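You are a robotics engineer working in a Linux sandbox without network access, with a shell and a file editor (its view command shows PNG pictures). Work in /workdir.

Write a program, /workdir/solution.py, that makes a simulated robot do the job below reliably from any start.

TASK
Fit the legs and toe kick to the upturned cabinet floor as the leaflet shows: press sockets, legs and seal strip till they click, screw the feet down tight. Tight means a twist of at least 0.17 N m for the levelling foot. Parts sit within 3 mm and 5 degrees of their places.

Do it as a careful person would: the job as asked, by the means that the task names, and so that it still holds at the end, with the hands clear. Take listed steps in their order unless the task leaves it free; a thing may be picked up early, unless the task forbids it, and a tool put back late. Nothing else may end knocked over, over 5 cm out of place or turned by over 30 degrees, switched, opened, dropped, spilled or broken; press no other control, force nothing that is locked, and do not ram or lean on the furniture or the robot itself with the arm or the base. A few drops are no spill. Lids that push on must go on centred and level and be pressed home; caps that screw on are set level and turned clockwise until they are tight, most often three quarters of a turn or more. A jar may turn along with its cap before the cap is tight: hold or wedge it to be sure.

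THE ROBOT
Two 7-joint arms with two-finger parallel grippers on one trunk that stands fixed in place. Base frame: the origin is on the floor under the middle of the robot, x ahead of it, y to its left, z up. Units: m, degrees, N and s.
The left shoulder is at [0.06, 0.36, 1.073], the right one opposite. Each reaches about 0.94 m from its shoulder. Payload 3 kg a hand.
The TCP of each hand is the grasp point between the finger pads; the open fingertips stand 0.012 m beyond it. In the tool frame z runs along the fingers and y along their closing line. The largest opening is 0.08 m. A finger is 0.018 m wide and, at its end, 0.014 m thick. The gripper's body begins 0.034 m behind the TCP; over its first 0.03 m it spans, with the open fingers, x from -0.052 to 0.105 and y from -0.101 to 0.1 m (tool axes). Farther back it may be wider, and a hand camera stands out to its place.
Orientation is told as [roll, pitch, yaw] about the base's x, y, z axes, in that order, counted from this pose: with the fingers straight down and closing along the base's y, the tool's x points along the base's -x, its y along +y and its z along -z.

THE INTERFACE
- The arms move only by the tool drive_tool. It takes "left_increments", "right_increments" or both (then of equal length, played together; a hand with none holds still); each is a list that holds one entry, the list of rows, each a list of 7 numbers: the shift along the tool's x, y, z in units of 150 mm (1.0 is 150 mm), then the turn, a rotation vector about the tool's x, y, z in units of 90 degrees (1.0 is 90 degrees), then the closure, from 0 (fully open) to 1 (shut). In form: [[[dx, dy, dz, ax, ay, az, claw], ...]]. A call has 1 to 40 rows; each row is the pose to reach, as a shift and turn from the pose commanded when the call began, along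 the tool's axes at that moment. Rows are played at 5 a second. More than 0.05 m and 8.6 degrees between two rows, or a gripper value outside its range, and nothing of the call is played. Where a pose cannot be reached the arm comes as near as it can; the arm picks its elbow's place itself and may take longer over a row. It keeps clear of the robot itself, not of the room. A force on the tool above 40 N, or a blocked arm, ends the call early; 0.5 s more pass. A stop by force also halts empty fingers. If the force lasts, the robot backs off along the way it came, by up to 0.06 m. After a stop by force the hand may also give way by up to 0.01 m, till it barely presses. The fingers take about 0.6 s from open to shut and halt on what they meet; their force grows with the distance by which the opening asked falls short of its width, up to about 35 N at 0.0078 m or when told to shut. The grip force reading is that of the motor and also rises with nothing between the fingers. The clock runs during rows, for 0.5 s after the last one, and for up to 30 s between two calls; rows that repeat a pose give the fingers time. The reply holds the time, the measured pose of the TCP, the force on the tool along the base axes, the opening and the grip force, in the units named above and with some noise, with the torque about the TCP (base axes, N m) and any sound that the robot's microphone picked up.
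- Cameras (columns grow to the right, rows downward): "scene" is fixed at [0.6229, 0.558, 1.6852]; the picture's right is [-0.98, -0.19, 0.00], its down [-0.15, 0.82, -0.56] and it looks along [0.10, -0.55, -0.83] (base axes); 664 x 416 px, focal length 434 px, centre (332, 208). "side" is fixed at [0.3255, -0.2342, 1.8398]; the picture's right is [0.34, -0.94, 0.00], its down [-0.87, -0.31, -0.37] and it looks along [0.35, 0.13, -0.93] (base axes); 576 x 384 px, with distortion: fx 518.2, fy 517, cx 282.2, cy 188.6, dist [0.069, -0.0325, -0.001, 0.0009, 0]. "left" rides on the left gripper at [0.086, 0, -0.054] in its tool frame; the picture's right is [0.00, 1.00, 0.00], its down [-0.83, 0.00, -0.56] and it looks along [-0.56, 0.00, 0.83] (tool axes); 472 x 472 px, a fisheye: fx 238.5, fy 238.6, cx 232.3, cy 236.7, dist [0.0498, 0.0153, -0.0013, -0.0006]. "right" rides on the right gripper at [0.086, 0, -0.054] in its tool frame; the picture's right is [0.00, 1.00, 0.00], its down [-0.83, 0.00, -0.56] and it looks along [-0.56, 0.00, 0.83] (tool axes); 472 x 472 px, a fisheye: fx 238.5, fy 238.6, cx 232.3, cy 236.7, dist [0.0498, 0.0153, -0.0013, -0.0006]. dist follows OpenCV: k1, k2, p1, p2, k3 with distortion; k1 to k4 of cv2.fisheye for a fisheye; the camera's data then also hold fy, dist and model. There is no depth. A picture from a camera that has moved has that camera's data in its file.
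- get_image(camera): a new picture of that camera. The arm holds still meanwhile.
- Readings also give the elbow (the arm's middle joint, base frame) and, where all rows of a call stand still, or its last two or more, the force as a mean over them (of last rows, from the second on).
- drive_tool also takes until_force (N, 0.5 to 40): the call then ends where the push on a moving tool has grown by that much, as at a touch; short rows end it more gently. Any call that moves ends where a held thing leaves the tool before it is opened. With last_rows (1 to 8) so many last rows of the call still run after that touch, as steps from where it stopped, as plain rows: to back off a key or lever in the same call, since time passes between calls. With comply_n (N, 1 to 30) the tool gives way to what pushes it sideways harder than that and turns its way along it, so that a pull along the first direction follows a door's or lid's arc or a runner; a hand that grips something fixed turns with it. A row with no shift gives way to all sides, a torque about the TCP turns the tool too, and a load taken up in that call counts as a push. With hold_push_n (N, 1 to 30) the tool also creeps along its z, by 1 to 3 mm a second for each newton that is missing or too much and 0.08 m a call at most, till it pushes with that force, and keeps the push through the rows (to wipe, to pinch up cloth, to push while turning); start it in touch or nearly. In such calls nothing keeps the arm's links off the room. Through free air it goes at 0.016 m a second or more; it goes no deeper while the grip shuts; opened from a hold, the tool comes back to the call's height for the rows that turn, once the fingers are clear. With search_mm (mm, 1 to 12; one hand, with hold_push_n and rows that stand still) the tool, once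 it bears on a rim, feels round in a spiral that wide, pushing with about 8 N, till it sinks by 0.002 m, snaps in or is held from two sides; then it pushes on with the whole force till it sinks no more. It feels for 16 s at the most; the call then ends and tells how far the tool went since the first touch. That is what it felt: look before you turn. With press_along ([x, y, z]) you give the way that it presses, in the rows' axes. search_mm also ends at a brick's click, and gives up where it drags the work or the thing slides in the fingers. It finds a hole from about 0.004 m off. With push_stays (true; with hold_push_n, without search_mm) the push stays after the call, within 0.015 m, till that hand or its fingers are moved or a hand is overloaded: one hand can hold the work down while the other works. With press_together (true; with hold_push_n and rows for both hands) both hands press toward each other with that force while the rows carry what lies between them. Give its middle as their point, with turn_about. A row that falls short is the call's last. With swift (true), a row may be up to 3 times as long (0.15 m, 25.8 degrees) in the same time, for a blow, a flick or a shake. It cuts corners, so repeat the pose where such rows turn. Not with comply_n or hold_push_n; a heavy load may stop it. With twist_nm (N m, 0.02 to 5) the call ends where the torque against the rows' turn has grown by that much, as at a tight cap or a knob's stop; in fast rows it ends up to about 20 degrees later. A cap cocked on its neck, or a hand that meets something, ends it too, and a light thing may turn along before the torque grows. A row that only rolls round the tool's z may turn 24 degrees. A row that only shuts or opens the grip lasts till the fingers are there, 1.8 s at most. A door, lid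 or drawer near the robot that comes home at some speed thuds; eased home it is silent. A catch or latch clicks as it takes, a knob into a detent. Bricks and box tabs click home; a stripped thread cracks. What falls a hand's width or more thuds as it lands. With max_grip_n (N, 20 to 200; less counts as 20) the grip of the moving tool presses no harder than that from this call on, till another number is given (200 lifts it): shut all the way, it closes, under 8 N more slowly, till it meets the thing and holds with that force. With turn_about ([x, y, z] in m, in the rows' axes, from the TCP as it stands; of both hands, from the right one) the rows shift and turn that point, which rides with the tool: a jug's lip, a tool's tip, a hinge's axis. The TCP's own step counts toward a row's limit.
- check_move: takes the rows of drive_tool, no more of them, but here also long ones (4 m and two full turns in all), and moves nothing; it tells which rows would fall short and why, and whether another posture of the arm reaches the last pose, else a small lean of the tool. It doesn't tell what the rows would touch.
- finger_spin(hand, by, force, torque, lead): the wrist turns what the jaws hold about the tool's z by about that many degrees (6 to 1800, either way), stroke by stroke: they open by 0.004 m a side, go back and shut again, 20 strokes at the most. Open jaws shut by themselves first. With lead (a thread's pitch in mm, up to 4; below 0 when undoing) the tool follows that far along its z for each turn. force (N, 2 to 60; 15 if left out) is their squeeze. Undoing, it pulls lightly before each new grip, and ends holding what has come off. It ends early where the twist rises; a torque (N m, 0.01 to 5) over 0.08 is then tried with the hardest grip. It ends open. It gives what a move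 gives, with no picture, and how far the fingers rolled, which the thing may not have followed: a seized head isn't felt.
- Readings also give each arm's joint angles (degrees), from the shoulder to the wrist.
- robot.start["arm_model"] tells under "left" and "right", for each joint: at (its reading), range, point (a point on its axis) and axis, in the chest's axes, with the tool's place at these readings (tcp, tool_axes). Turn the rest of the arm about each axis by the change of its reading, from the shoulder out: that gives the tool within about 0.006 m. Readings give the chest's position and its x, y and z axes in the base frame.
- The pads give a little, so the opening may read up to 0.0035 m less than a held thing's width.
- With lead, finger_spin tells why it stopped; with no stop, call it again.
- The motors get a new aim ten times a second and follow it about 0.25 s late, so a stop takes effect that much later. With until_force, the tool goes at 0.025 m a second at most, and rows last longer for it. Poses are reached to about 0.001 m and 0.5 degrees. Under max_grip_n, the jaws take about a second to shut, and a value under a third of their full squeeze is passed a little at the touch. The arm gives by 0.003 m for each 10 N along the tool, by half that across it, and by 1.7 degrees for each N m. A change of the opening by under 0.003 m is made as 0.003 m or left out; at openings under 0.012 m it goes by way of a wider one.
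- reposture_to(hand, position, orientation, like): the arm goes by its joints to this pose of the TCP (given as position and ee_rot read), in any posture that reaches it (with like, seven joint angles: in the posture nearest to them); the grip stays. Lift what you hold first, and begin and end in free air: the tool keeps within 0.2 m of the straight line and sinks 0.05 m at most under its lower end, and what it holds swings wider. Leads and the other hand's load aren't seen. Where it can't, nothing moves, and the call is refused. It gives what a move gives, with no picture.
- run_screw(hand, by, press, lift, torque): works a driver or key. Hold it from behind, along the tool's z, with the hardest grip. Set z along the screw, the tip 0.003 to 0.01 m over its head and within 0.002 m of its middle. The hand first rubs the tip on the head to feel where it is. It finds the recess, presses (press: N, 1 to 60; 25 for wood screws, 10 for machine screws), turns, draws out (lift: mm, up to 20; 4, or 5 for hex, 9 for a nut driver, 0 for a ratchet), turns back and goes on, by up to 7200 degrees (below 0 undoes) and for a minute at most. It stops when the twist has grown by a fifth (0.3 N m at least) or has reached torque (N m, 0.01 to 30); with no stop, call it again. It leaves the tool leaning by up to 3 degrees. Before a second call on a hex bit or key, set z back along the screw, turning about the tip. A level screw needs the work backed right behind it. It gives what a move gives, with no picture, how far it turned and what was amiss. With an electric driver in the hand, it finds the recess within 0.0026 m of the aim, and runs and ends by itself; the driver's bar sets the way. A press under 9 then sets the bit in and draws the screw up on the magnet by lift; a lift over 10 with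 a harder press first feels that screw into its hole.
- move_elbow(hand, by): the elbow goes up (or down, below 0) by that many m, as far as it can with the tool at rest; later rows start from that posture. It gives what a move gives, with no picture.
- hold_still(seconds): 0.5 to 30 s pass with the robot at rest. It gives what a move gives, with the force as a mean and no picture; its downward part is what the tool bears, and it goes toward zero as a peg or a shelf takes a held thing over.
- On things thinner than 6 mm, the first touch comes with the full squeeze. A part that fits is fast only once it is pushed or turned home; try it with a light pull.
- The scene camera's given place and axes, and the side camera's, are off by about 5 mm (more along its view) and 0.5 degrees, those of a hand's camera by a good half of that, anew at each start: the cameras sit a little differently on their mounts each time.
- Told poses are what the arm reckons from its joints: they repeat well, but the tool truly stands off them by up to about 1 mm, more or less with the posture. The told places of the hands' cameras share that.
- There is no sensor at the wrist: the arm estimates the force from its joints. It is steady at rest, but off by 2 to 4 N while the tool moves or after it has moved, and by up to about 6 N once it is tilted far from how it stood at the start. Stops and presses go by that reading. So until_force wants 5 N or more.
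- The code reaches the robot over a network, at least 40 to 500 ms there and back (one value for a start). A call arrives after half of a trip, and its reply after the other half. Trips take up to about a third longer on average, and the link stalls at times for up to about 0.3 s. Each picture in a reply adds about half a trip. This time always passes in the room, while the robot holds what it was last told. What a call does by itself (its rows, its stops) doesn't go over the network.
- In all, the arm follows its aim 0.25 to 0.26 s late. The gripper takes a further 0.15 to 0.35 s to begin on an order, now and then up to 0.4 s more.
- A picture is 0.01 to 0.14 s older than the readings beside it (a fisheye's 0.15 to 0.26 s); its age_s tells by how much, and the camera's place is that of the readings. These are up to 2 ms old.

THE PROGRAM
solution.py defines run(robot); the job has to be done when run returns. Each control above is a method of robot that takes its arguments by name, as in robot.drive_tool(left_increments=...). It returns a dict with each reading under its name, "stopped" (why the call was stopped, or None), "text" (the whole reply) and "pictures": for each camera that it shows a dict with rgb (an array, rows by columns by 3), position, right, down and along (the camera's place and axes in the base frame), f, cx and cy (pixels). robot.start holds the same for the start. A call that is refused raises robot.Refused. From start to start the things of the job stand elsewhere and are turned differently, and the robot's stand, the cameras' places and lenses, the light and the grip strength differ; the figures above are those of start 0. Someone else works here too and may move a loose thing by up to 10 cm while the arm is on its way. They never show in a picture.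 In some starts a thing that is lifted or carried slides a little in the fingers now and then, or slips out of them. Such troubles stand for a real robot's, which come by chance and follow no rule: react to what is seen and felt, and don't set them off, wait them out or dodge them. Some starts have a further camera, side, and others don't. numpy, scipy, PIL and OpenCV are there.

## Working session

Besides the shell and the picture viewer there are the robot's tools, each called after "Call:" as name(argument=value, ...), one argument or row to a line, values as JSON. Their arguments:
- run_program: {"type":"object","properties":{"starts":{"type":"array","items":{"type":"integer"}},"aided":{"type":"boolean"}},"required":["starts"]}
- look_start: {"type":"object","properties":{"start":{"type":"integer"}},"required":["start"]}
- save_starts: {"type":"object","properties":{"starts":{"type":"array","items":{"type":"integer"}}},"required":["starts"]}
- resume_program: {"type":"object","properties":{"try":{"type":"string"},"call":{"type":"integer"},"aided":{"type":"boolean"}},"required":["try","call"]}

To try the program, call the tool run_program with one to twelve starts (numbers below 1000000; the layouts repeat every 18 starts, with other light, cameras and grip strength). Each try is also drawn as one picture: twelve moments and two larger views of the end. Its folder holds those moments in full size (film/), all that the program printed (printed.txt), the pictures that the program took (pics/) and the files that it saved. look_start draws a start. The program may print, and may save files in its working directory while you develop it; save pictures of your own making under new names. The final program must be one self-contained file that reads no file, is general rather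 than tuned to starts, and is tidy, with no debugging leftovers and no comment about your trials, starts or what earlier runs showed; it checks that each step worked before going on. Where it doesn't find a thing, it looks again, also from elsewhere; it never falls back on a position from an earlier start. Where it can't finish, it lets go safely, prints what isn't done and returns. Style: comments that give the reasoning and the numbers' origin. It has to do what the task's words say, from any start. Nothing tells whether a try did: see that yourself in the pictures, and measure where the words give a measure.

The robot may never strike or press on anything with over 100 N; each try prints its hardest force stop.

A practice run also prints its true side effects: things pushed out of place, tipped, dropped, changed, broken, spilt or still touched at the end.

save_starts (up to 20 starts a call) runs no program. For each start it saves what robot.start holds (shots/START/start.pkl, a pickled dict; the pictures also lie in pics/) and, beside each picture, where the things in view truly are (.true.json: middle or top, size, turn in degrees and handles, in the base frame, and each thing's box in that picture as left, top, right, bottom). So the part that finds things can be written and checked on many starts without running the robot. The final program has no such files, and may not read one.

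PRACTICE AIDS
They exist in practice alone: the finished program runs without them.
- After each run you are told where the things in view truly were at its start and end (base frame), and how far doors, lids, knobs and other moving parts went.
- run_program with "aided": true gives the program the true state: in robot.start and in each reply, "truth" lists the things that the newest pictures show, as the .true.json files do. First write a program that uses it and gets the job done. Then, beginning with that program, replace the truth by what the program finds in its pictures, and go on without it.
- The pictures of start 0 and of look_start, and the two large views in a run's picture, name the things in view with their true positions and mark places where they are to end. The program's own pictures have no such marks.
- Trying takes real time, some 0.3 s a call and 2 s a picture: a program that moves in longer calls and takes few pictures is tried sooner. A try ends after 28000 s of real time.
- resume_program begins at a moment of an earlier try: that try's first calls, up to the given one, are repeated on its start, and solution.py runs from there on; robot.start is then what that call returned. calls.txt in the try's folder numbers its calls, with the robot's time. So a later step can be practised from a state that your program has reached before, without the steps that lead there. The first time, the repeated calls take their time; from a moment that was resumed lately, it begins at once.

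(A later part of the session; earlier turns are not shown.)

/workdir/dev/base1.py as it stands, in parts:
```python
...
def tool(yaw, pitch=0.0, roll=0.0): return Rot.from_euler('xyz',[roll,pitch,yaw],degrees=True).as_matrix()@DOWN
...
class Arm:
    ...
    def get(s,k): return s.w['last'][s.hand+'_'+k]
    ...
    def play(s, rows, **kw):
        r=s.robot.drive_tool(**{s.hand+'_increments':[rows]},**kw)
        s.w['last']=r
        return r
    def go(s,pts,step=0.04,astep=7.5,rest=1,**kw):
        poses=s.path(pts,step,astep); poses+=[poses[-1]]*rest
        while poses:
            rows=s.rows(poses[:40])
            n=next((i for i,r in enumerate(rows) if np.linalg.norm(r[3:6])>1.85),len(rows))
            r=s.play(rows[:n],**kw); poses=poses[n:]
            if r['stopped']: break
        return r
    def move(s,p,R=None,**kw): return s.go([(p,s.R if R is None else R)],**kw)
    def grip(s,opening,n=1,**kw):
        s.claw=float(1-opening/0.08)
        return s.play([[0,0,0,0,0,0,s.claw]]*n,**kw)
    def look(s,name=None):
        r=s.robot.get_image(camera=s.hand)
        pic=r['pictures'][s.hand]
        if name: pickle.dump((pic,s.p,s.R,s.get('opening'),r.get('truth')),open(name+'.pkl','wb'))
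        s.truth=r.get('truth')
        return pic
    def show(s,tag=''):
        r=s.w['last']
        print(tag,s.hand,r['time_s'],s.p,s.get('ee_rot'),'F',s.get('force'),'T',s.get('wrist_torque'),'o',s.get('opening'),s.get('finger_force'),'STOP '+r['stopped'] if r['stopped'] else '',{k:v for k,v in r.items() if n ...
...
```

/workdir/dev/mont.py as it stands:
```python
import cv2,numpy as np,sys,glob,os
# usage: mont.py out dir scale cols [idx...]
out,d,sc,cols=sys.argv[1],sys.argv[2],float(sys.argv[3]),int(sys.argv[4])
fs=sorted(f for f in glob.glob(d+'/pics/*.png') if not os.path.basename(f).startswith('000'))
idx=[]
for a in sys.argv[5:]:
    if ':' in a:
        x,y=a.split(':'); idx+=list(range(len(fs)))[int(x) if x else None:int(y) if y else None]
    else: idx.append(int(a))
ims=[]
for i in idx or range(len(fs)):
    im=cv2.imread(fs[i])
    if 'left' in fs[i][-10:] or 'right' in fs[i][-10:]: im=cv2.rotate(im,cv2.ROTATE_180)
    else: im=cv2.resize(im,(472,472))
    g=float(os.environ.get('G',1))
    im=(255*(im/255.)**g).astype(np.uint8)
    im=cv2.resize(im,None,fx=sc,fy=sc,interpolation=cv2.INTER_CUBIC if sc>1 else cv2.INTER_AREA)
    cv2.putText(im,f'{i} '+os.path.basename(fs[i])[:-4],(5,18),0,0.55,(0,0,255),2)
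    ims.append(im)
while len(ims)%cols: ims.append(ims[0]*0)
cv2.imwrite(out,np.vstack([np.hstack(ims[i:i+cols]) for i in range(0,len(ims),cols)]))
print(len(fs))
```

Call:
run_program(
  starts=[0,5,8,15,16,30],
  aided=true,
)

```text
start 0: the program ran to its end; ended at 87 s after 65 calls; force stops 0; side effects: none; picture: runs/005_start0/film.png
truly, at the start (base frame, m): toe kick board middle [0.692, -0.389, 0.76], turned 180.0 degrees; leg socket middle [0.612, 0.118, 0.74], turned 137.0 degrees; leg socket middle [0.781, 0.343, 0.74], turned -28.0 degrees; leg socket middle [0.708, 0.124, 0.74], turned 65.0 degrees; leg socket middle [0.925, 0.328, 0.74], turned -129.0 degrees; cabinet leg middle [0.706, 0.285, 0.736], turned -97.0 degrees; cabinet leg middle [0.811, 0.249, 0.736], turned 162.0 degrees; cabinet leg middle [0.917, 0.25, 0.736], turned 176.0 degrees; cabinet leg middle [0.606, 0.234, 0.736], turned 99.0 degrees; levelling foot middle [0.583, -0.266, 0.736], turned -176.0 degrees; levelling foot middle [0.652, -0.294, 0.736], turned -93.0 degrees; levelling foot middle [0.784, -0.295, 0.736], turned 34.0 degrees; levelling foot middle [0.891, -0.347, 0.736], turned -23.0 degrees; floor seal strip middle [0.7, -0.488, 0.73], turned 171.0 degrees; cabinet floor panel middle [0.688, -0.085, 0.729], turned -90.0 degrees
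truly, at the end (base frame, m): toe kick board middle [0.692, -0.389, 0.76], turned 180.0 degrees; leg socket middle [0.612, 0.118, 0.74], turned 137.0 degrees; leg socket middle [0.781, 0.343, 0.74], turned -28.0 degrees; leg socket middle [0.708, 0.124, 0.74], turned 65.0 degrees; leg socket middle [0.925, 0.328, 0.74], turned -129.0 degrees; cabinet leg middle [0.706, 0.285, 0.736], turned -97.0 degrees; cabinet leg middle [0.811, 0.249, 0.736], turned 162.0 degrees; cabinet leg middle [0.917, 0.25, 0.736], turned 176.0 degrees; cabinet leg middle [0.606, 0.234, 0.736], turned 99.0 degrees; levelling foot middle [0.583, -0.266, 0.736], turned -176.0 degrees; levelling foot middle [0.652, -0.294, 0.736], turned -93.0 degrees; levelling foot middle [0.784, -0.295, 0.736], turned 34.0 degrees; levelling foot middle [0.891, -0.347, 0.736], turned -23.0 degrees; floor seal strip middle [0.7, -0.488, 0.73], turned 171.0 degrees; press-in bumper middle [0.878, 0.453, 0.735], turned -90.0 degrees; cabinet leg leaflet middle [0.934, -0.025, 0.853], turned -90.0 degrees
zero left 74.9 [0.9168 0.2503 0.9502] [0.3, -30.0, -7.7] F [-1.0, 1.0, -0.3] T [-0.32, -0.05, 0.11] o 0.08 0.0  
zero left 75.7 [0.9168 0.2503 0.9502] [0.3, -30.0, -7.7] F [-1.0, 1.1, -0.4] T [-0.3, -0.06, 0.1] o 0.08 0.1  
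zero left 76.5 [0.9168 0.2503 0.9502] [0.3, -30.0, -7.7] F [-0.9, 1.1, -0.4] T [-0.32, -0.04, 0.1] o 0.08 0.1  
zero left 77.2 [0.9168 0.2503 0.9502] [0.3, -30.0, -7.7] F [-1.0, 1.1, -0.4] T [-0.33, -0.05, 0.1] o 0.08 0.0  
y+1 left 78.0 [0.9164 0.2513 0.9502] [0.3, -30.0, -7.7] F [-1.0, 0.8, -0.2] T [-0.28, -0.13, 0.11] o 0.08 0.1  
y+1 left 78.8 [0.9173 0.2524 0.95  ] [0.3, -30.0, -7.7] F [-0.8, 0.5, -0.2] T [-0.17, -0.17, 0.12] o 0.08 0.1  
y+1 left 79.6 [0.9171 0.2533 0.9501] [0.3, -30.0, -7.7] F [-0.9, 0.4, -0.6] T [-0.15, -0.28, 0.13] o 0.08 0.0  
y+1 left 80.4 [0.9168 0.2543 0.9501] [0.3, -30.0, -7.7] F [-0.8, 0.4, -0.4] T [-0.22, -0.21, 0.16] o 0.08 0.1  
y+1 left 81.2 [0.9175 0.2553 0.9499] [0.3, -30.0, -7.7] F [-0.6, 0.1, -0.3] T [-0.18, -0.16, 0.17] o 0.08 0.1  
y+1 left 81.9 [0.9176 0.2563 0.95  ] [0.3, -30.0, -7.7] F [-0.4, 0.4, -0.4] T [-0.14, -0.25, 0.2] o 0.08 0.1  
z+5 left 82.7 [0.9203 0.2556 0.9465] [0.3, -30.0, -7.7] F [-0.6, -0.2, -0.4] T [-0.16, -0.23, 0.14] o 0.08 0.0  
z+5 left 83.5 [0.922  0.2558 0.9417] [0.3, -30.0, -7.7] F [-0.7, 0.0, 0.3] T [-0.2, -0.21, 0.14] o 0.08 0.1  
z+5 left 84.3 [0.9251 0.2554 0.9377] [0.3, -30.0, -7.7] F [-0.8, -1.0, 0.1] T [-0.02, -0.17, 0.2] o 0.08 0.1  
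z+5 left 85.0 [0.9273 0.2544 0.9336] [0.3, -30.0, -7.7] F [-1.1, -0.5, -0.6] T [-0.09, -0.19, 0.14] o 0.08 0.1  
z+5 left 85.8 [0.9296 0.2548 0.9288] [0.3, -30.0, -7.7] F [-1.1, -0.4, -0.6] T [-0.13, -0.3, 0.24] o 0.08 0.1  
z+5 left 86.6 [0.9326 0.2539 0.9244] [0.3, -30.0, -7.7] F [-2.2, -0.5, -0.6] T [-0.16, -0.2, 0.21] o 0.08 0.1

start 5: the program ran to its end; ended at 101 s after 65 calls; force stops 0; side effects: none; picture: runs/005_start5/film.png
truly, at the start (base frame, m): toe kick board middle [0.79, -0.484, 0.76], turned 180.0 degrees; leg socket middle [0.741, 0.1, 0.74], turned 60.0 degrees; leg socket middle [0.674, 0.196, 0.74], turned -105.0 degrees; leg socket middle [0.688, 0.299, 0.74], turned -173.0 degrees; leg socket middle [0.91, 0.328, 0.74], turned 113.0 degrees; cabinet leg middle [0.616, 0.061, 0.736], turned -171.0 degrees; cabinet leg middle [0.58, 0.201, 0.736], turned -133.0 degrees; cabinet leg middle [0.774, 0.206, 0.736], turned 171.0 degrees; cabinet leg middle [0.837, 0.081, 0.736], turned 97.0 degrees; levelling foot middle [0.721, -0.399, 0.736], turned -67.0 degrees; levelling foot middle [0.735, -0.323, 0.736], turned -87.0 degrees; levelling foot middle [0.803, -0.37, 0.736], turned -2.0 degrees; levelling foot middle [0.902, -0.366, 0.736], turned -21.0 degrees; floor seal strip middle [0.747, -0.548, 0.73], turned -1.0 degrees; cabinet floor panel middle [0.738, -0.135, 0.729], turned -90.0 degrees
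truly, at the end (base frame, m): toe kick board middle [0.79, -0.484, 0.76], turned 180.0 degrees; leg socket middle [0.741, 0.1, 0.74], turned 60.0 degrees; leg socket middle [0.674, 0.196, 0.74], turned -105.0 degrees; leg socket middle [0.688, 0.299, 0.74], turned -173.0 degrees; leg socket middle [0.91, 0.328, 0.74], turned 113.0 degrees; cabinet leg middle [0.616, 0.061, 0.736], turned -171.0 degrees; cabinet leg middle [0.58, 0.201, 0.736], turned -133.0 degrees; cabinet leg middle [0.774, 0.206, 0.736], turned 171.0 degrees; cabinet leg middle [0.837, 0.081, 0.736], turned 97.0 degrees; levelling foot middle [0.721, -0.399, 0.736], turned -67.0 degrees; levelling foot middle [0.735, -0.323, 0.736], turned -87.0 degrees; levelling foot middle [0.803, -0.37, 0.736], turned -2.0 degrees; levelling foot middle [0.902, -0.366, 0.736], turned -21.0 degrees; floor seal strip middle [0.747, -0.548, 0.73], turned -1.0 degrees; door plank middle [0.705, 0.378, 0.732], turned 0.0 degrees; cup hinge middle [0.857, 0.425, 0.759], turned -99.0 degrees
zero left 86.3 [0.7738 0.2058 0.9496] [-0.1, 0.0, -11.9] F [0.9, 2.4, -1.5] T [-0.09, -0.01, -0.09] o 0.08 0.1  
zero left 87.3 [0.7738 0.2058 0.9496] [-0.1, 0.0, -11.9] F [0.9, 2.4, -1.6] T [-0.08, -0.01, -0.09] o 0.08 0.1  
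zero left 88.3 [0.7738 0.2058 0.9496] [-0.1, 0.0, -11.9] F [1.0, 2.4, -1.5] T [-0.1, 0.0, -0.06] o 0.08 0.1  
zero left 89.2 [0.7738 0.2058 0.9496] [-0.1, 0.0, -11.9] F [0.9, 2.5, -1.6] T [-0.1, -0.02, -0.09] o 0.08 0.1  
y+1 left 90.2 [0.7746 0.2066 0.9498] [-0.1, 0.0, -11.9] F [0.5, 3.2, -0.1] T [-0.27, -0.04, 0.06] o 0.08 0.0  
y+1 left 91.2 [0.7745 0.208  0.9497] [-0.1, 0.0, -11.9] F [0.0, 2.5, 0.9] T [-0.17, -0.11, 0.08] o 0.08 0.0  
y+1 left 92.2 [0.7748 0.2094 0.9497] [-0.1, 0.0, -11.9] F [-0.4, 0.3, 0.3] T [-0.06, -0.11, 0.12] o 0.08 0.1  
y+1 left 93.2 [0.7756 0.2099 0.95  ] [-0.1, 0.0, -11.9] F [0.7, 1.7, -0.3] T [-0.18, -0.07, 0.13] o 0.08 0.1  
y+1 left 94.2 [0.7747 0.2107 0.9497] [-0.1, 0.0, -11.9] F [0.1, 2.7, -0.8] T [-0.29, -0.13, 0.19] o 0.08 0.1  
y+1 left 95.2 [0.7755 0.2121 0.9501] [-0.1, 0.0, -11.9] F [0.2, 1.8, -0.8] T [-0.23, -0.11, 0.2] o 0.08 0.1  
z+5 left 96.2 [0.7756 0.2116 0.9448] [-0.1, 0.0, -11.9] F [-1.2, 0.2, 1.1] T [0.01, -0.17, 0.22] o 0.08 0.1  
z+5 left 97.2 [0.7757 0.2118 0.9404] [-0.1, 0.0, -11.9] F [1.9, 2.5, 1.4] T [-0.21, 0.1, 0.1] o 0.08 0.1  
z+5 left 98.1 [0.7757 0.2116 0.9346] [-0.1, 0.0, -11.9] F [1.2, 1.8, -0.2] T [-0.15, 0.09, 0.1] o 0.08 0.1  
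z+5 left 99.1 [0.7758 0.2115 0.9293] [-0.1, 0.1, -11.9] F [0.8, 3.3, 0.6] T [-0.23, 0.01, -0.01] o 0.08 0.1  
z+5 left 100.1 [0.7759 0.2116 0.9251] [-0.1, 0.0, -11.9] F [0.3, 1.5, 2.3] T [-0.07, -0.05, -0.02] o 0.08 0.1  
z+5 left 101.1 [0.7756 0.2125 0.9197] [-0.1, 0.0, -11.9] F [0.7, 0.0, 1.6] T [0.12, 0.11, 0.09] o 0.08 0.0

start 8: the program ran to its end; ended at 86 s after 65 calls; force stops 0; side effects: none; picture: runs/005_start8/film.png
truly, at the start (base frame, m): toe kick board middle [0.68, -0.393, 0.76], turned -178.0 degrees; leg socket middle [0.816, 0.348, 0.74], turned -81.0 degrees; leg socket middle [0.701, 0.274, 0.74], turned -105.0 degrees; leg socket middle [0.55, 0.223, 0.74], turned 177.0 degrees; leg socket middle [0.785, 0.196, 0.74], turned -160.0 degrees; cabinet leg middle [0.93, 0.313, 0.736], turned -72.0 degrees; cabinet leg middle [0.59, 0.335, 0.736], turned 153.0 degrees; cabinet leg middle [0.567, 0.161, 0.736], turned 143.0 degrees; cabinet leg middle [0.672, 0.167, 0.736], turned -98.0 degrees; levelling foot middle [0.577, -0.301, 0.736], turned 92.0 degrees; levelling foot middle [0.671, -0.309, 0.736], turned -104.0 degrees; levelling foot middle [0.76, -0.301, 0.736], turned -112.0 degrees; levelling foot middle [0.862, -0.305, 0.736], turned 176.0 degrees; floor seal strip middle [0.699, -0.484, 0.73], turned 7.0 degrees; door plank middle [0.655, 0.428, 0.732], turned 0.0 degrees; door plank middle [0.655, 0.503, 0.732], turned 0.0 degrees
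truly, at the end (base frame, m): toe kick board middle [0.68, -0.393, 0.76], turned -178.0 degrees; leg socket middle [0.816, 0.348, 0.74], turned -81.0 degrees; leg socket middle [0.701, 0.274, 0.74], turned -105.0 degrees; leg socket middle [0.55, 0.223, 0.74], turned 177.0 degrees; leg socket middle [0.785, 0.196, 0.74], turned -160.0 degrees; cabinet leg middle [0.93, 0.313, 0.736], turned -72.0 degrees; cabinet leg middle [0.59, 0.335, 0.736], turned 153.0 degrees; cabinet leg middle [0.567, 0.161, 0.736], turned 143.0 degrees; cabinet leg middle [0.672, 0.167, 0.736], turned -98.0 degrees; levelling foot middle [0.577, -0.301, 0.736], turned 92.0 degrees; levelling foot middle [0.671, -0.309, 0.736], turned -104.0 degrees; levelling foot middle [0.76, -0.301, 0.736], turned -112.0 degrees; levelling foot middle [0.862, -0.305, 0.736], turned 176.0 degrees; floor seal strip middle [0.699, -0.484, 0.73], turned 7.0 degrees; door plank middle [0.655, 0.428, 0.732], turned 0.0 degrees; cabinet floor panel middle [0.688, -0.085, 0.729], turned -90.0 degrees
zero left 74.7 [0.5675 0.1618 0.9505] [0.1, 0.0, -21.3] F [-0.6, 0.0, -0.2] T [0.02, 0.01, -0.23] o 0.0802 0.0  
zero left 75.5 [0.5675 0.1618 0.9505] [0.1, 0.0, -21.3] F [-0.6, 0.3, -0.2] T [-0.01, 0.01, -0.24] o 0.0802 0.1  
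zero left 76.3 [0.5675 0.1618 0.9505] [0.1, 0.0, -21.3] F [-0.5, 0.1, -0.3] T [0.01, 0.02, -0.24] o 0.0802 0.1  
zero left 77.1 [0.5675 0.1618 0.9505] [0.1, 0.0, -21.3] F [-0.4, 0.3, -0.3] T [-0.01, 0.02, -0.24] o 0.0802 0.0  
y+1 left 77.8 [0.5682 0.1625 0.9505] [0.1, 0.1, -21.2] F [-0.9, 0.3, -0.1] T [0.1, -0.17, -0.18] o 0.0802 0.0  
y+1 left 78.6 [0.5682 0.163  0.9506] [0.1, 0.0, -21.3] F [-0.6, 0.2, 0.1] T [-0.09, -0.08, -0.25] o 0.0802 0.1  
y+1 left 79.4 [0.5685 0.1641 0.9505] [0.1, 0.0, -21.3] F [-0.6, -0.2, -0.2] T [-0.04, 0.03, -0.15] o 0.0802 0.1  
y+1 left 80.2 [0.5695 0.165  0.9506] [0.1, 0.0, -21.3] F [-1.1, -0.2, -0.1] T [-0.01, -0.04, -0.1] o 0.0802 0.0  
y+1 left 81.0 [0.5696 0.166  0.9505] [0.1, 0.0, -21.3] F [-1.2, -0.4, -0.3] T [0.03, -0.01, -0.11] o 0.0802 0.1  
y+1 left 81.8 [0.57   0.1671 0.9506] [0.1, 0.0, -21.3] F [-1.0, -0.6, -0.4] T [0.09, 0.04, -0.05] o 0.0802 0.2  
z+5 left 82.5 [0.5699 0.1671 0.9456] [0.1, 0.1, -21.3] F [-0.1, 0.5, 1.0] T [-0.05, 0.13, -0.12] o 0.0802 0.0  
z+5 left 83.3 [0.5699 0.167  0.9406] [0.1, 0.0, -21.3] F [-0.2, 0.3, 0.6] T [-0.04, 0.14, -0.08] o 0.0802 0.0  
z+5 left 84.1 [0.5699 0.1668 0.9353] [0.1, 0.1, -21.3] F [0.3, 0.2, 1.3] T [0.11, 0.06, -0.25] o 0.0802 0.1  
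z+5 left 84.9 [0.5697 0.1667 0.9303] [0.1, 0.1, -21.3] F [-0.1, 0.0, 1.1] T [0.01, 0.17, 0.06] o 0.0802 0.0  
z+5 left 85.7 [0.5702 0.1665 0.9249] [0.1, 0.0, -21.3] F [-0.6, -0.2, -0.7] T [0.07, 0.05, -0.05] o 0.0802 0.0  
z+5 left 86.5 [0.57   0.1666 0.9207] [0.1, 0.1, -21.3] F [-0.7, -0.4, -0.8] T [0.13, -0.03, -0.06] o 0.0802 0.0

start 15: the program ran to its end; ended at 86 s after 65 calls; force stops 0; side effects: none; picture: runs/005_start15/film.png
truly, at the start (base frame, m): toe kick board middle [0.671, -0.373, 0.76], turned -4.0 degrees; leg socket middle [0.736, 0.217, 0.74], turned -74.0 degrees; leg socket middle [0.698, 0.106, 0.74], turned 43.0 degrees; leg socket middle [0.551, 0.088, 0.74], turned 87.0 degrees; leg socket middle [0.601, 0.257, 0.74], turned 32.0 degrees; cabinet leg middle [0.89, 0.267, 0.736], turned 174.0 degrees; cabinet leg middle [0.797, 0.363, 0.736], turned -76.0 degrees; cabinet leg middle [0.571, 0.167, 0.736], turned -138.0 degrees; cabinet leg middle [0.774, 0.095, 0.736], turned 148.0 degrees; levelling foot middle [0.567, -0.276, 0.736], turned -91.0 degrees; levelling foot middle [0.668, -0.285, 0.736], turned -104.0 degrees; levelling foot middle [0.777, -0.274, 0.736], turned -97.0 degrees; levelling foot middle [0.854, -0.377, 0.736], turned 73.0 degrees; floor seal strip middle [0.739, -0.484, 0.73], turned 0.0 degrees; cabinet floor panel middle [0.688, -0.085, 0.729], turned -90.0 degrees; cabinet leg leaflet middle [0.932, -0.033, 0.853], turned -90.0 degrees
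truly, at the end (base frame, m): toe kick board middle [0.671, -0.373, 0.76], turned -4.0 degrees; leg socket middle [0.736, 0.217, 0.74], turned -74.0 degrees; leg socket middle [0.698, 0.106, 0.74], turned 43.0 degrees; leg socket middle [0.551, 0.088, 0.74], turned 87.0 degrees; leg socket middle [0.601, 0.257, 0.74], turned 32.0 degrees; cabinet leg middle [0.89, 0.267, 0.736], turned 174.0 degrees; cabinet leg middle [0.797, 0.363, 0.736], turned -76.0 degrees; cabinet leg middle [0.571, 0.167, 0.736], turned -138.0 degrees; cabinet leg middle [0.774, 0.095, 0.736], turned 148.0 degrees; levelling foot middle [0.567, -0.276, 0.736], turned -91.0 degrees; levelling foot middle [0.668, -0.285, 0.736], turned -104.0 degrees; levelling foot middle [0.777, -0.274, 0.736], turned -97.0 degrees; levelling foot middle [0.854, -0.377, 0.736], turned 73.0 degrees; floor seal strip middle [0.739, -0.484, 0.73], turned 0.0 degrees; door plank middle [0.655, 0.428, 0.732], turned 0.0 degrees; cabinet floor panel middle [0.688, -0.085, 0.729], turned -90.0 degrees
zero left 74.2 [0.5711 0.1681 0.95  ] [0.1, -0.1, -20.6] F [-0.8, -0.6, -2.4] T [-0.06, -0.15, -0.07] o 0.0801 0.0  
zero left 75.0 [0.5711 0.1681 0.9499] [0.1, -0.1, -20.6] F [-0.8, -0.6, -2.2] T [-0.02, -0.14, -0.06] o 0.0801 0.1  
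zero left 75.7 [0.5711 0.1681 0.9499] [0.1, -0.1, -20.6] F [-1.0, -0.6, -2.2] T [-0.03, -0.15, -0.04] o 0.0801 0.0  
zero left 76.5 [0.5711 0.1681 0.9499] [0.1, -0.1, -20.6] F [-0.8, -0.5, -2.3] T [-0.04, -0.16, -0.05] o 0.0801 0.0  
y+1 left 77.3 [0.5711 0.1681 0.9499] [0.1, -0.1, -20.6] F [-0.8, -0.6, -2.5] T [-0.03, -0.13, -0.02] o 0.0801 0.1  
y+1 left 78.0 [0.5724 0.169  0.9501] [0.1, -0.1, -20.6] F [-0.6, -0.4, -2.9] T [-0.13, -0.16, 0.04] o 0.0801 0.1  
y+1 left 78.8 [0.5729 0.17   0.9502] [0.1, -0.1, -20.6] F [-1.0, -1.7, -2.2] T [0.07, -0.21, 0.05] o 0.0801 0.0  
y+1 left 79.6 [0.5735 0.1709 0.9502] [0.1, -0.1, -20.6] F [-1.2, -2.2, -1.6] T [0.17, -0.27, 0.08] o 0.0801 0.1  
y+1 left 80.3 [0.5728 0.1725 0.9501] [0.1, -0.1, -20.6] F [0.0, -2.9, -1.1] T [0.25, -0.13, 0.03] o 0.0801 0.0  
y+1 left 81.1 [0.5735 0.1733 0.9502] [0.1, -0.1, -20.6] F [-0.4, -3.3, -2.1] T [0.35, -0.05, -0.03] o 0.0801 0.1  
z+5 left 81.9 [0.5735 0.1733 0.9452] [0.1, -0.1, -20.6] F [0.1, -2.8, -2.9] T [0.26, -0.01, 0.15] o 0.0801 0.0  
z+5 left 82.7 [0.5733 0.1733 0.94  ] [0.1, -0.1, -20.6] F [1.0, -1.0, -2.3] T [0.17, 0.06, 0.09] o 0.0801 0.2  
z+5 left 83.4 [0.5735 0.1734 0.9348] [0.1, -0.1, -20.6] F [0.3, -1.0, 0.5] T [0.03, 0.06, -0.02] o 0.0801 0.0  
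z+5 left 84.2 [0.5733 0.1732 0.9299] [0.1, -0.1, -20.6] F [-0.5, -1.0, -0.5] T [-0.01, -0.13, 0.11] o 0.0801 0.0  
z+5 left 85.0 [0.5736 0.1731 0.9248] [0.1, -0.1, -20.6] F [-1.1, -1.5, -0.3] T [0.2, -0.18, 0.11] o 0.0801 0.1  
z+5 left 85.7 [0.5734 0.1729 0.9197] [0.1, -0.1, -20.6] F [0.2, -1.5, -0.8] T [0.17, 0.04, 0.15] o 0.0801 0.0

start 16: the program ran to its end; ended at 89 s after 65 calls; force stops 0; side effects: none; picture: runs/005_start16/film.png
truly, at the start (base frame, m): toe kick board middle [0.668, -0.37, 0.76], turned -179.0 degrees; leg socket middle [0.628, 0.126, 0.74], turned -88.0 degrees; leg socket middle [0.59, 0.276, 0.74], turned -32.0 degrees; leg socket middle [0.757, 0.231, 0.74], turned 65.0 degrees; leg socket middle [0.757, 0.139, 0.74], turned -104.0 degrees; cabinet leg middle [0.834, 0.338, 0.736], turned -8.0 degrees; cabinet leg middle [0.667, 0.212, 0.736], turned 89.0 degrees; cabinet leg middle [0.851, 0.234, 0.736], turned 175.0 degrees; cabinet leg middle [0.543, 0.153, 0.736], turned 66.0 degrees; levelling foot middle [0.578, -0.279, 0.736], turned -177.0 degrees; levelling foot middle [0.669, -0.282, 0.736], turned -87.0 degrees; levelling foot middle [0.815, -0.288, 0.736], turned -82.0 degrees; levelling foot middle [0.902, -0.325, 0.736], turned 30.0 degrees; floor seal strip middle [0.678, -0.441, 0.73], turned 1.0 degrees; cabinet floor panel middle [0.688, -0.085, 0.729], turned -90.0 degrees; door plank middle [0.655, 0.428, 0.732], turned 0.0 degrees
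truly, at the end (base frame, m): toe kick board middle [0.668, -0.37, 0.76], turned -179.0 degrees; leg socket middle [0.628, 0.126, 0.74], turned -88.0 degrees; leg socket middle [0.59, 0.276, 0.74], turned -32.0 degrees; leg socket middle [0.757, 0.231, 0.74], turned 65.0 degrees; leg socket middle [0.757, 0.139, 0.74], turned -104.0 degrees; cabinet leg middle [0.834, 0.338, 0.736], turned -8.0 degrees; cabinet leg middle [0.667, 0.212, 0.736], turned 89.0 degrees; cabinet leg middle [0.851, 0.234, 0.736], turned 175.0 degrees; cabinet leg middle [0.543, 0.153, 0.736], turned 66.0 degrees; levelling foot middle [0.578, -0.279, 0.736], turned -177.0 degrees; levelling foot middle [0.669, -0.282, 0.736], turned -87.0 degrees; levelling foot middle [0.815, -0.288, 0.736], turned -82.0 degrees; levelling foot middle [0.902, -0.325, 0.736], turned 30.0 degrees; floor seal strip middle [0.678, -0.441, 0.73], turned 1.0 degrees; press-in bumper middle [0.878, 0.453, 0.735], turned -90.0 degrees; cup hinge middle [0.807, 0.475, 0.759], turned -99.0 degrees
zero left 76.3 [0.8516 0.2334 0.9496] [0.1, -5.2, -9.4] F [-0.8, -0.3, -0.3] T [0.0, -0.1, -0.07] o 0.0799 0.0  
zero left 77.2 [0.8516 0.2333 0.9496] [0.1, -5.2, -9.4] F [-0.8, -0.4, -0.6] T [0.0, -0.09, -0.07] o 0.0799 0.0  
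zero left 78.0 [0.8516 0.2334 0.9497] [0.1, -5.2, -9.4] F [-0.7, -0.4, -0.6] T [0.01, -0.09, -0.07] o 0.0799 0.1  
zero left 78.8 [0.8516 0.2334 0.9497] [0.1, -5.2, -9.4] F [-1.0, -0.3, -0.4] T [-0.01, -0.12, -0.07] o 0.0799 0.0  
y+1 left 79.6 [0.8521 0.2345 0.9497] [0.1, -5.2, -9.4] F [0.1, -0.3, -0.5] T [0.01, -0.08, -0.08] o 0.0799 0.0  
y+1 left 80.5 [0.8511 0.2349 0.9495] [0.1, -5.2, -9.4] F [0.5, 0.1, -0.5] T [-0.01, 0.05, -0.01] o 0.0799 0.0  
y+1 left 81.3 [0.8523 0.2364 0.9498] [0.1, -5.2, -9.4] F [-0.1, -0.6, -1.6] T [0.02, -0.08, -0.03] o 0.0799 0.0  
y+1 left 82.1 [0.8522 0.2364 0.9495] [0.1, -5.2, -9.4] F [0.0, -1.1, -1.9] T [0.08, -0.09, -0.04] o 0.0799 0.1  
y+1 left 82.9 [0.8521 0.2382 0.95  ] [0.0, -5.2, -9.4] F [-0.3, -2.4, -0.2] T [0.32, -0.04, -0.06] o 0.0799 0.1  
y+1 left 83.8 [0.8527 0.2392 0.9499] [0.1, -5.2, -9.4] F [1.0, -2.5, 0.4] T [0.15, 0.02, -0.11] o 0.0799 0.1  
z+5 left 84.6 [0.8527 0.2392 0.9448] [0.0, -5.2, -9.4] F [-1.5, -2.1, -1.0] T [0.12, -0.2, 0.11] o 0.0799 0.1  
z+5 left 85.4 [0.8536 0.2386 0.9397] [0.0, -5.2, -9.4] F [-1.4, 0.7, -0.4] T [-0.13, -0.14, -0.07] o 0.0799 0.0  
z+5 left 86.2 [0.8535 0.2387 0.9352] [0.1, -5.2, -9.4] F [0.0, -0.5, -0.6] T [0.03, -0.01, 0.01] o 0.0799 0.0  
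z+5 left 87.1 [0.8536 0.2387 0.93  ] [0.0, -5.2, -9.4] F [-0.3, -1.3, 0.3] T [0.24, -0.01, 0.01] o 0.0799 0.1  
z+5 left 87.9 [0.8544 0.2385 0.9253] [0.0, -5.2, -9.4] F [-1.6, -1.0, -0.6] T [0.08, -0.11, 0.01] o 0.0799 0.0  
z+5 left 88.7 [0.8545 0.2387 0.9194] [0.0, -5.2, -9.4] F [-1.2, 0.4, -1.8] T [-0.06, 0.0, 0.03] o 0.0799 0.0

start 30: the program ran to its end; ended at 88 s after 65 calls; force stops 0; side effects: none; picture: runs/005_start30/film.png
truly, at the start (base frame, m): toe kick board middle [0.681, -0.392, 0.76], turned 179.0 degrees; leg socket middle [0.647, 0.093, 0.74], turned 94.0 degrees; leg socket middle [0.701, 0.345, 0.74], turned -172.0 degrees; leg socket middle [0.904, 0.23, 0.74], turned 75.0 degrees; leg socket middle [0.583, 0.184, 0.74], turned -41.0 degrees; cabinet leg middle [0.719, 0.145, 0.736], turned 76.0 degrees; cabinet leg middle [0.74, 0.225, 0.736], turned -14.0 degrees; cabinet leg middle [0.817, 0.258, 0.736], turned -62.0 degrees; cabinet leg middle [0.832, 0.377, 0.736], turned -45.0 degrees; levelling foot middle [0.586, -0.295, 0.736], turned 32.0 degrees; levelling foot middle [0.667, -0.29, 0.736], turned -86.0 degrees; levelling foot middle [0.913, -0.346, 0.736], turned 98.0 degrees; levelling foot middle [0.773, -0.274, 0.736], turned 98.0 degrees; floor seal strip middle [0.686, -0.468, 0.73], turned -6.0 degrees; cabinet floor panel middle [0.688, -0.085, 0.729], turned -90.0 degrees; door plank middle [0.655, 0.428, 0.732], turned 0.0 degrees
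truly, at the end (base frame, m): toe kick board middle [0.681, -0.392, 0.76], turned 179.0 degrees; leg socket middle [0.647, 0.093, 0.74], turned 94.0 degrees; leg socket middle [0.701, 0.345, 0.74], turned -172.0 degrees; leg socket middle [0.904, 0.23, 0.74], turned 75.0 degrees; leg socket middle [0.583, 0.184, 0.74], turned -41.0 degrees; cabinet leg middle [0.719, 0.145, 0.736], turned 76.0 degrees; cabinet leg middle [0.74, 0.225, 0.736], turned -14.0 degrees; cabinet leg middle [0.817, 0.258, 0.736], turned -62.0 degrees; cabinet leg middle [0.832, 0.377, 0.736], turned -45.0 degrees; levelling foot middle [0.586, -0.295, 0.736], turned 32.0 degrees; levelling foot middle [0.667, -0.29, 0.736], turned -86.0 degrees; levelling foot middle [0.913, -0.346, 0.736], turned 98.0 degrees; levelling foot middle [0.773, -0.274, 0.736], turned 98.0 degrees; floor seal strip middle [0.686, -0.468, 0.73], turned -6.0 degrees; press-in bumper middle [0.878, 0.453, 0.735], turned -90.0 degrees; cup hinge middle [0.807, 0.475, 0.759], turned -99.0 degrees
zero left 75.9 [0.817  0.2572 0.9504] [-0.1, -0.2, -7.5] F [0.1, 0.2, 1.4] T [0.04, 0.06, -0.09] o 0.0801 0.1  
zero left 76.7 [0.817  0.2572 0.9504] [-0.1, -0.2, -7.5] F [0.1, 0.2, 1.4] T [0.04, 0.06, -0.1] o 0.0801 0.0  
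zero left 77.5 [0.817  0.2572 0.9504] [-0.1, -0.2, -7.5] F [0.1, 0.2, 1.4] T [0.03, 0.07, -0.1] o 0.0801 0.0  
zero left 78.3 [0.817  0.2572 0.9504] [-0.1, -0.2, -7.5] F [0.1, 0.2, 1.4] T [0.04, 0.05, -0.09] o 0.0801 0.0  
y+1 left 79.3 [0.8171 0.2589 0.95  ] [-0.1, -0.1, -7.5] F [0.1, 0.3, 0.9] T [0.1, 0.04, -0.09] o 0.0801 0.1  
y+1 left 80.1 [0.8179 0.2591 0.9507] [-0.1, -0.2, -7.5] F [0.6, -0.3, 0.9] T [0.15, 0.1, -0.08] o 0.0801 0.0  
y+1 left 81.0 [0.817  0.2602 0.9504] [-0.1, -0.2, -7.5] F [0.6, -0.3, 0.7] T [0.13, 0.12, 0.01] o 0.0801 0.2  
y+1 left 81.8 [0.8176 0.2617 0.9506] [-0.1, -0.2, -7.5] F [0.4, -0.2, 0.6] T [0.08, 0.12, 0.0] o 0.0801 0.0  
y+1 left 82.6 [0.8176 0.2616 0.9507] [-0.1, -0.2, -7.5] F [0.4, -0.3, 0.7] T [0.09, 0.11, 0.01] o 0.0801 0.0  
y+1 left 83.4 [0.8178 0.2633 0.9504] [-0.1, -0.2, -7.5] F [0.6, 0.2, 0.7] T [0.03, 0.07, -0.01] o 0.0801 0.0  
z+5 left 84.2 [0.8176 0.2633 0.9451] [-0.1, -0.2, -7.5] F [0.4, 0.2, 1.6] T [0.04, 0.09, 0.16] o 0.0801 0.0  
z+5 left 85.0 [0.8179 0.263  0.9401] [-0.1, -0.2, -7.5] F [0.1, -0.2, 1.2] T [0.03, 0.16, 0.15] o 0.0801 0.1  
z+5 left 85.8 [0.8179 0.2632 0.9356] [-0.1, -0.1, -7.5] F [0.3, 1.0, 0.6] T [-0.1, 0.26, 0.11] o 0.0801 0.1  
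z+5 left 86.6 [0.818  0.2629 0.9306] [-0.1, -0.2, -7.5] F [0.5, 0.3, 0.5] T [-0.16, 0.3, 0.11] o 0.0801 0.1  
z+5 left 87.4 [0.8183 0.263  0.9251] [-0.1, -0.2, -7.5] F [-0.3, 0.3, 0.0] T [-0.1, 0.2, 0.22] o 0.0801 0.0  
z+5 left 88.2 [0.8181 0.2633 0.9201] [-0.1, -0.2, -7.5] F [-0.1, 0.4, 0.2] T [-0.08, 0.14, 0.27] o 0.0801 0.0
```

```bash
cd /workdir; python3 - <<'E'
import pickle,cv2,numpy as np
rows=[]
for s in (0,5,8,15,16,30):
    r=[]
    for n in ('sur_l1','sur_r0','pre_socket0','pre_leg0','pre_foot1'):
        im=pickle.load(open(f'runs/005_start{s}/{n}.pkl','rb'))[0]['rgb'][::-1,::-1,::-1]
        r.append(cv2.resize(im[70:],None,fx=0.62,fy=0.62,interpolation=cv2.INTER_AREA))
    rows.append(np.hstack(r))
cv2.imwrite('v/a.png',np.vstack(rows))
E
```

```text
(no output)
```

View /workdir/v/a.png

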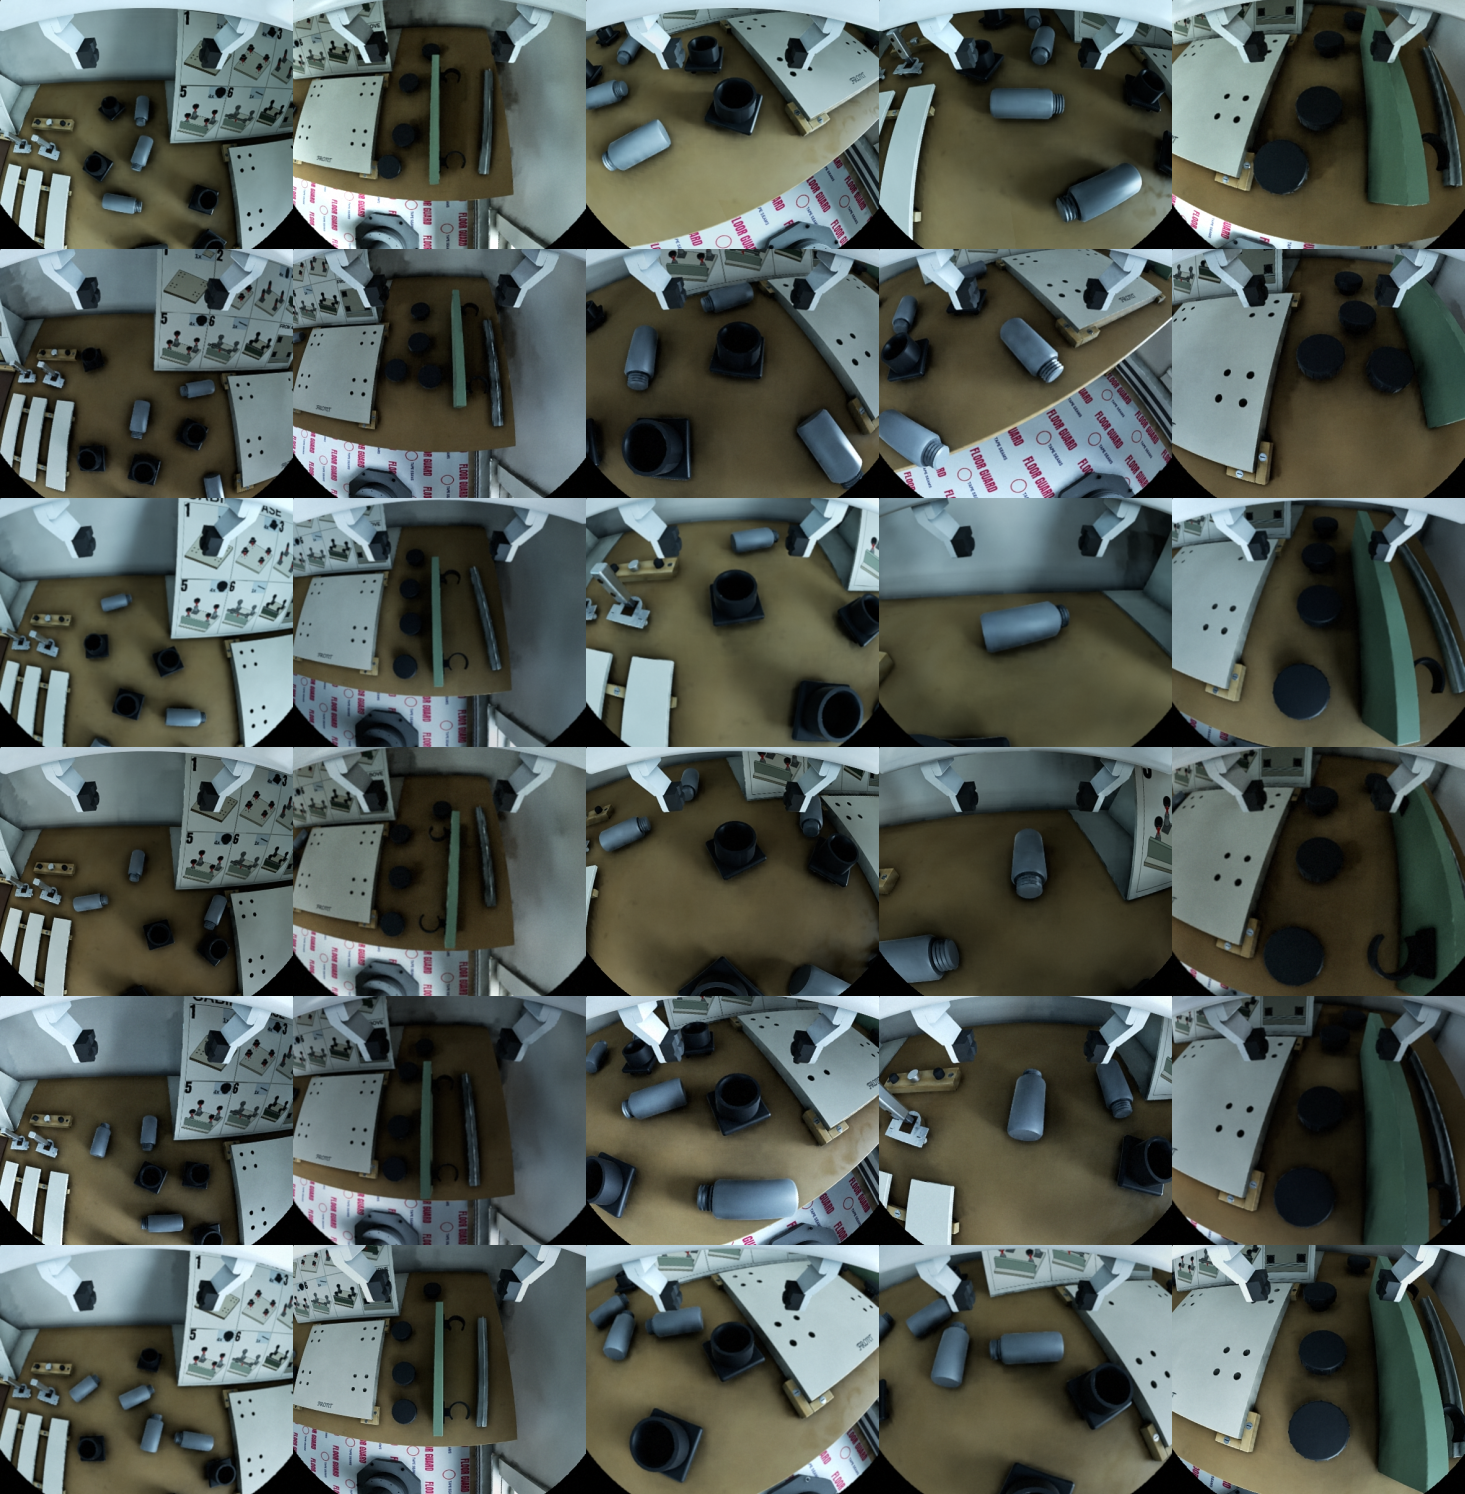

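```bash
cd /workdir/dev; cat > e5.py <<'E'
def tx(r): 
    print('   |',' / '.join(l for l in r['text'].split('\n') if not l.startswith(('left_','right_','chest','time_s'))))
def run(robot):
    w={'last':robot.start}
    L=Arm(robot,'left',w); Rr=Arm(robot,'right',w)
    Rr.move([0.45,-0.4,1.05],tool(0))
    s=np.array([0.612,0.118,0.72]); y=137-180
    L.go([(s+[0,0,0.15],tool(y)),(s+[0,0,0.07],tool(y))])
    L.grip(0.06)
    L.move(s+[0,0,0.031],step=0.01); L.show('down')
    L.grip(0.0,2); L.show('grip')
    L.move(s+[0,0,0.075],step=0.01); L.show('up'); L.look('held')
    t=np.array([0.644,0.0095,0.738])
    L.move(t+[0,0,0.055],tool(0.2)); L.look('over')
    L.move(t+[0,0,0.035]); L.look('over2'); L.show()
    for i in range(14):
        r=L.play([[0,0,0.001/0.15,0,0,0,L.claw]]); L.show(f'd{i}')
        if L.get('force')[2]>8: break
    r=L.play([[0,0,0,0,0,0,L.claw]]*10,hold_push_n=15); L.show('p15'); tx(r)
    r=L.play([[0,0,0,0,0,0,L.claw]]*10,hold_push_n=30); L.show('p30'); tx(r)
    L.look('in')
    r=L.move(L.p+[0,0,0.005],step=0.002,until_force=6); L.show('pull'); tx(r)
    L.grip(0.06); L.move(t+[0,0,0.08]); L.look('after')
E
cat base1.py e5.py > ../solution.py
```

```text
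(no output)
```

Call:
run_program(
  starts=[0],
  aided=true,
)

```text
start 0: the program ran to its end; ended at 33 s after 32 calls; force stops 0; side effects: none; picture: runs/006_start0/film.png
truly, at the start (base frame, m): toe kick board middle [0.692, -0.389, 0.76], turned 180.0 degrees; leg socket middle [0.612, 0.118, 0.74], turned 137.0 degrees; leg socket middle [0.781, 0.343, 0.74], turned -28.0 degrees; leg socket middle [0.708, 0.124, 0.74], turned 65.0 degrees; leg socket middle [0.925, 0.328, 0.74], turned -129.0 degrees; cabinet leg middle [0.706, 0.285, 0.736], turned -97.0 degrees; cabinet leg middle [0.811, 0.249, 0.736], turned 162.0 degrees; cabinet leg middle [0.917, 0.25, 0.736], turned 176.0 degrees; cabinet leg middle [0.606, 0.234, 0.736], turned 99.0 degrees; levelling foot middle [0.583, -0.266, 0.736], turned -176.0 degrees; levelling foot middle [0.652, -0.294, 0.736], turned -93.0 degrees; levelling foot middle [0.784, -0.295, 0.736], turned 34.0 degrees; levelling foot middle [0.891, -0.347, 0.736], turned -23.0 degrees; floor seal strip middle [0.7, -0.488, 0.73], turned 171.0 degrees; cabinet floor panel middle [0.688, -0.085, 0.729], turned -90.0 degrees
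truly, at the end (base frame, m): toe kick board middle [0.692, -0.389, 0.76], turned 180.0 degrees; leg socket middle [0.644, 0.009, 0.748], turned -180.0 degrees; leg socket middle [0.781, 0.343, 0.74], turned -28.0 degrees; leg socket middle [0.708, 0.124, 0.74], turned 65.0 degrees; leg socket middle [0.925, 0.328, 0.74], turned -129.0 degrees; cabinet leg middle [0.706, 0.285, 0.736], turned -97.0 degrees; cabinet leg middle [0.811, 0.249, 0.736], turned 162.0 degrees; cabinet leg middle [0.917, 0.25, 0.736], turned 176.0 degrees; cabinet leg middle [0.606, 0.234, 0.736], turned 99.0 degrees; levelling foot middle [0.583, -0.266, 0.736], turned -176.0 degrees; levelling foot middle [0.652, -0.294, 0.736], turned -93.0 degrees; levelling foot middle [0.784, -0.295, 0.736], turned 34.0 degrees; levelling foot middle [0.891, -0.347, 0.736], turned -23.0 degrees; floor seal strip middle [0.7, -0.488, 0.73], turned 171.0 degrees; cabinet floor panel middle [0.689, -0.086, 0.729], turned -90.0 degrees; cabinet leg leaflet middle [0.934, -0.025, 0.853], turned -90.0 degrees
0, 0.4] F [-1.5, -0.1, 1.0] T [-0.13, -0.18, 0.11] o 0.039 34.7  
d0 left 14.2 [0.6442 0.0097 0.7716] [0.0, 0.0, 0.4] F [-1.4, -0.3, 1.1] T [-0.02, -0.17, 0.08] o 0.039 34.9  
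d1 left 15.0 [0.6442 0.01   0.7705] [0.0, 0.0, 0.4] F [-1.1, -0.2, 0.9] T [-0.05, -0.1, 0.11] o 0.039 35.0  
d2 left 15.8 [0.6443 0.0097 0.7695] [0.0, 0.0, 0.4] F [-1.2, -0.4, 1.2] T [-0.07, -0.13, 0.05] o 0.039 35.3  
d3 left 16.6 [0.6444 0.0097 0.7682] [0.0, 0.0, 0.4] F [-1.3, -0.2, 0.7] T [-0.05, -0.13, 0.07] o 0.039 35.1  
d4 left 17.4 [0.6442 0.0097 0.7675] [0.0, 0.0, 0.4] F [-2.8, 0.1, 1.6] T [-0.05, -0.23, 0.05] o 0.039 35.4  
d5 left 18.1 [0.644  0.0097 0.7671] [-0.1, 0.0, 0.4] F [-1.6, -0.2, 0.9] T [0.0, -0.21, 0.08] o 0.039 35.1  
d6 left 18.9 [0.6438 0.0095 0.7665] [0.0, 0.0, 0.4] F [-2.1, -0.2, 0.4] T [0.05, -0.12, 0.1] o 0.039 34.1  
d7 left 19.7 [0.6439 0.0095 0.7649] [0.0, 0.0, 0.4] F [-1.8, -0.2, 0.2] T [0.08, -0.14, 0.11] o 0.039 35.0  
d8 left 20.5 [0.6436 0.0094 0.7638] [0.0, 0.0, 0.4] F [-2.1, -0.4, 0.3] T [0.15, -0.2, 0.17] o 0.039 35.0  
d9 left 21.3 [0.6437 0.0095 0.7624] [0.0, 0.0, 0.4] F [-2.3, -0.4, 0.3] T [0.14, -0.15, 0.16] o 0.039 34.6  
d10 left 22.0 [0.6439 0.0096 0.7614] [0.0, 0.0, 0.4] F [-1.9, -0.4, 0.4] T [-0.02, -0.21, 0.15] o 0.039 34.4  
d11 left 22.8 [0.6438 0.0095 0.7605] [0.0, 0.0, 0.4] F [-2.0, 0.0, 0.9] T [-0.18, -0.26, 0.16] o 0.039 35.1  
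d12 left 23.6 [0.6439 0.0095 0.7604] [0.0, -0.1, 0.4] F [-2.5, 0.2, 2.5] T [-0.18, -0.23, 0.12] o 0.039 34.9  
d13 left 24.4 [0.6439 0.0094 0.7604] [0.0, -0.1, 0.4] F [-3.3, 0.7, 5.0] T [-0.14, -0.21, 0.12] o 0.039 35.2  
p15 left 26.9 [0.644  0.0094 0.7602] [0.0, 0.0, 0.2] F [-7.4, 3.5, 14.8] T [-0.11, -0.14, 0.04] o 0.039 35.5  
   | left joints allow a turn about the tool's z of: [270.0, -110.0]
p30 left 29.5 [0.6445 0.0092 0.7593] [-0.1, -0.4, 0.1] F [-12.1, 6.5, 27.8] T [0.1, -0.21, 0.21] o 0.039 34.6  {'heard': 'snap'}
   | left joints allow a turn about the tool's z of: [270.0, -110.0] / heard: snap
pull left 30.7 [0.6445 0.0093 0.7592] [0.0, -0.3, 0.1] F [-3.9, 1.0, 2.1] T [-0.18, -0.6, 0.16] o 0.039 34.8 STOP stopped in row 2 (left hand): the force on the tool changed by as much as was asked; the commanded pose now lies on the row's line, as far along as the tool got 
   | left joints allow a turn about the tool's z of: [270.0, -110.0] / stopped in row 2 (left hand): the force on the tool changed by as much as was asked; the commanded pose now lies on the row's line, as far along as the tool got
```

```bash
cd /workdir; head -4 runs/006_start0/printed.txt; G=0.7 python3 dev/mont.py v/a.png runs/006_start0 1.2 2 0 2 3 4
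```

```text
down left 6.7 [0.6122 0.1179 0.7511] [-0.1, 0.0, -43.0] F [-0.3, -0.4, -0.9] T [-0.03, -0.16, 0.15] o 0.0601 0.1  
grip left 8.1 [0.6121 0.1178 0.7512] [-0.1, 0.0, -43.0] F [-0.3, -0.4, -0.9] T [-0.04, -0.16, 0.13] o 0.039 35.1  
up left 9.9 [0.6115 0.1179 0.7947] [-0.1, 0.0, -43.0] F [-0.4, 0.2, 0.1] T [-0.1, -0.02, 0.09] o 0.039 34.6  
 left 13.3 [0.6442 0.0095 0.7727] [0.0, 0.0, 0.4] F [-1.5, -0.1, 1.0] T [-0.13, -0.18, 0.11] o 0.039 34.7  
5
```

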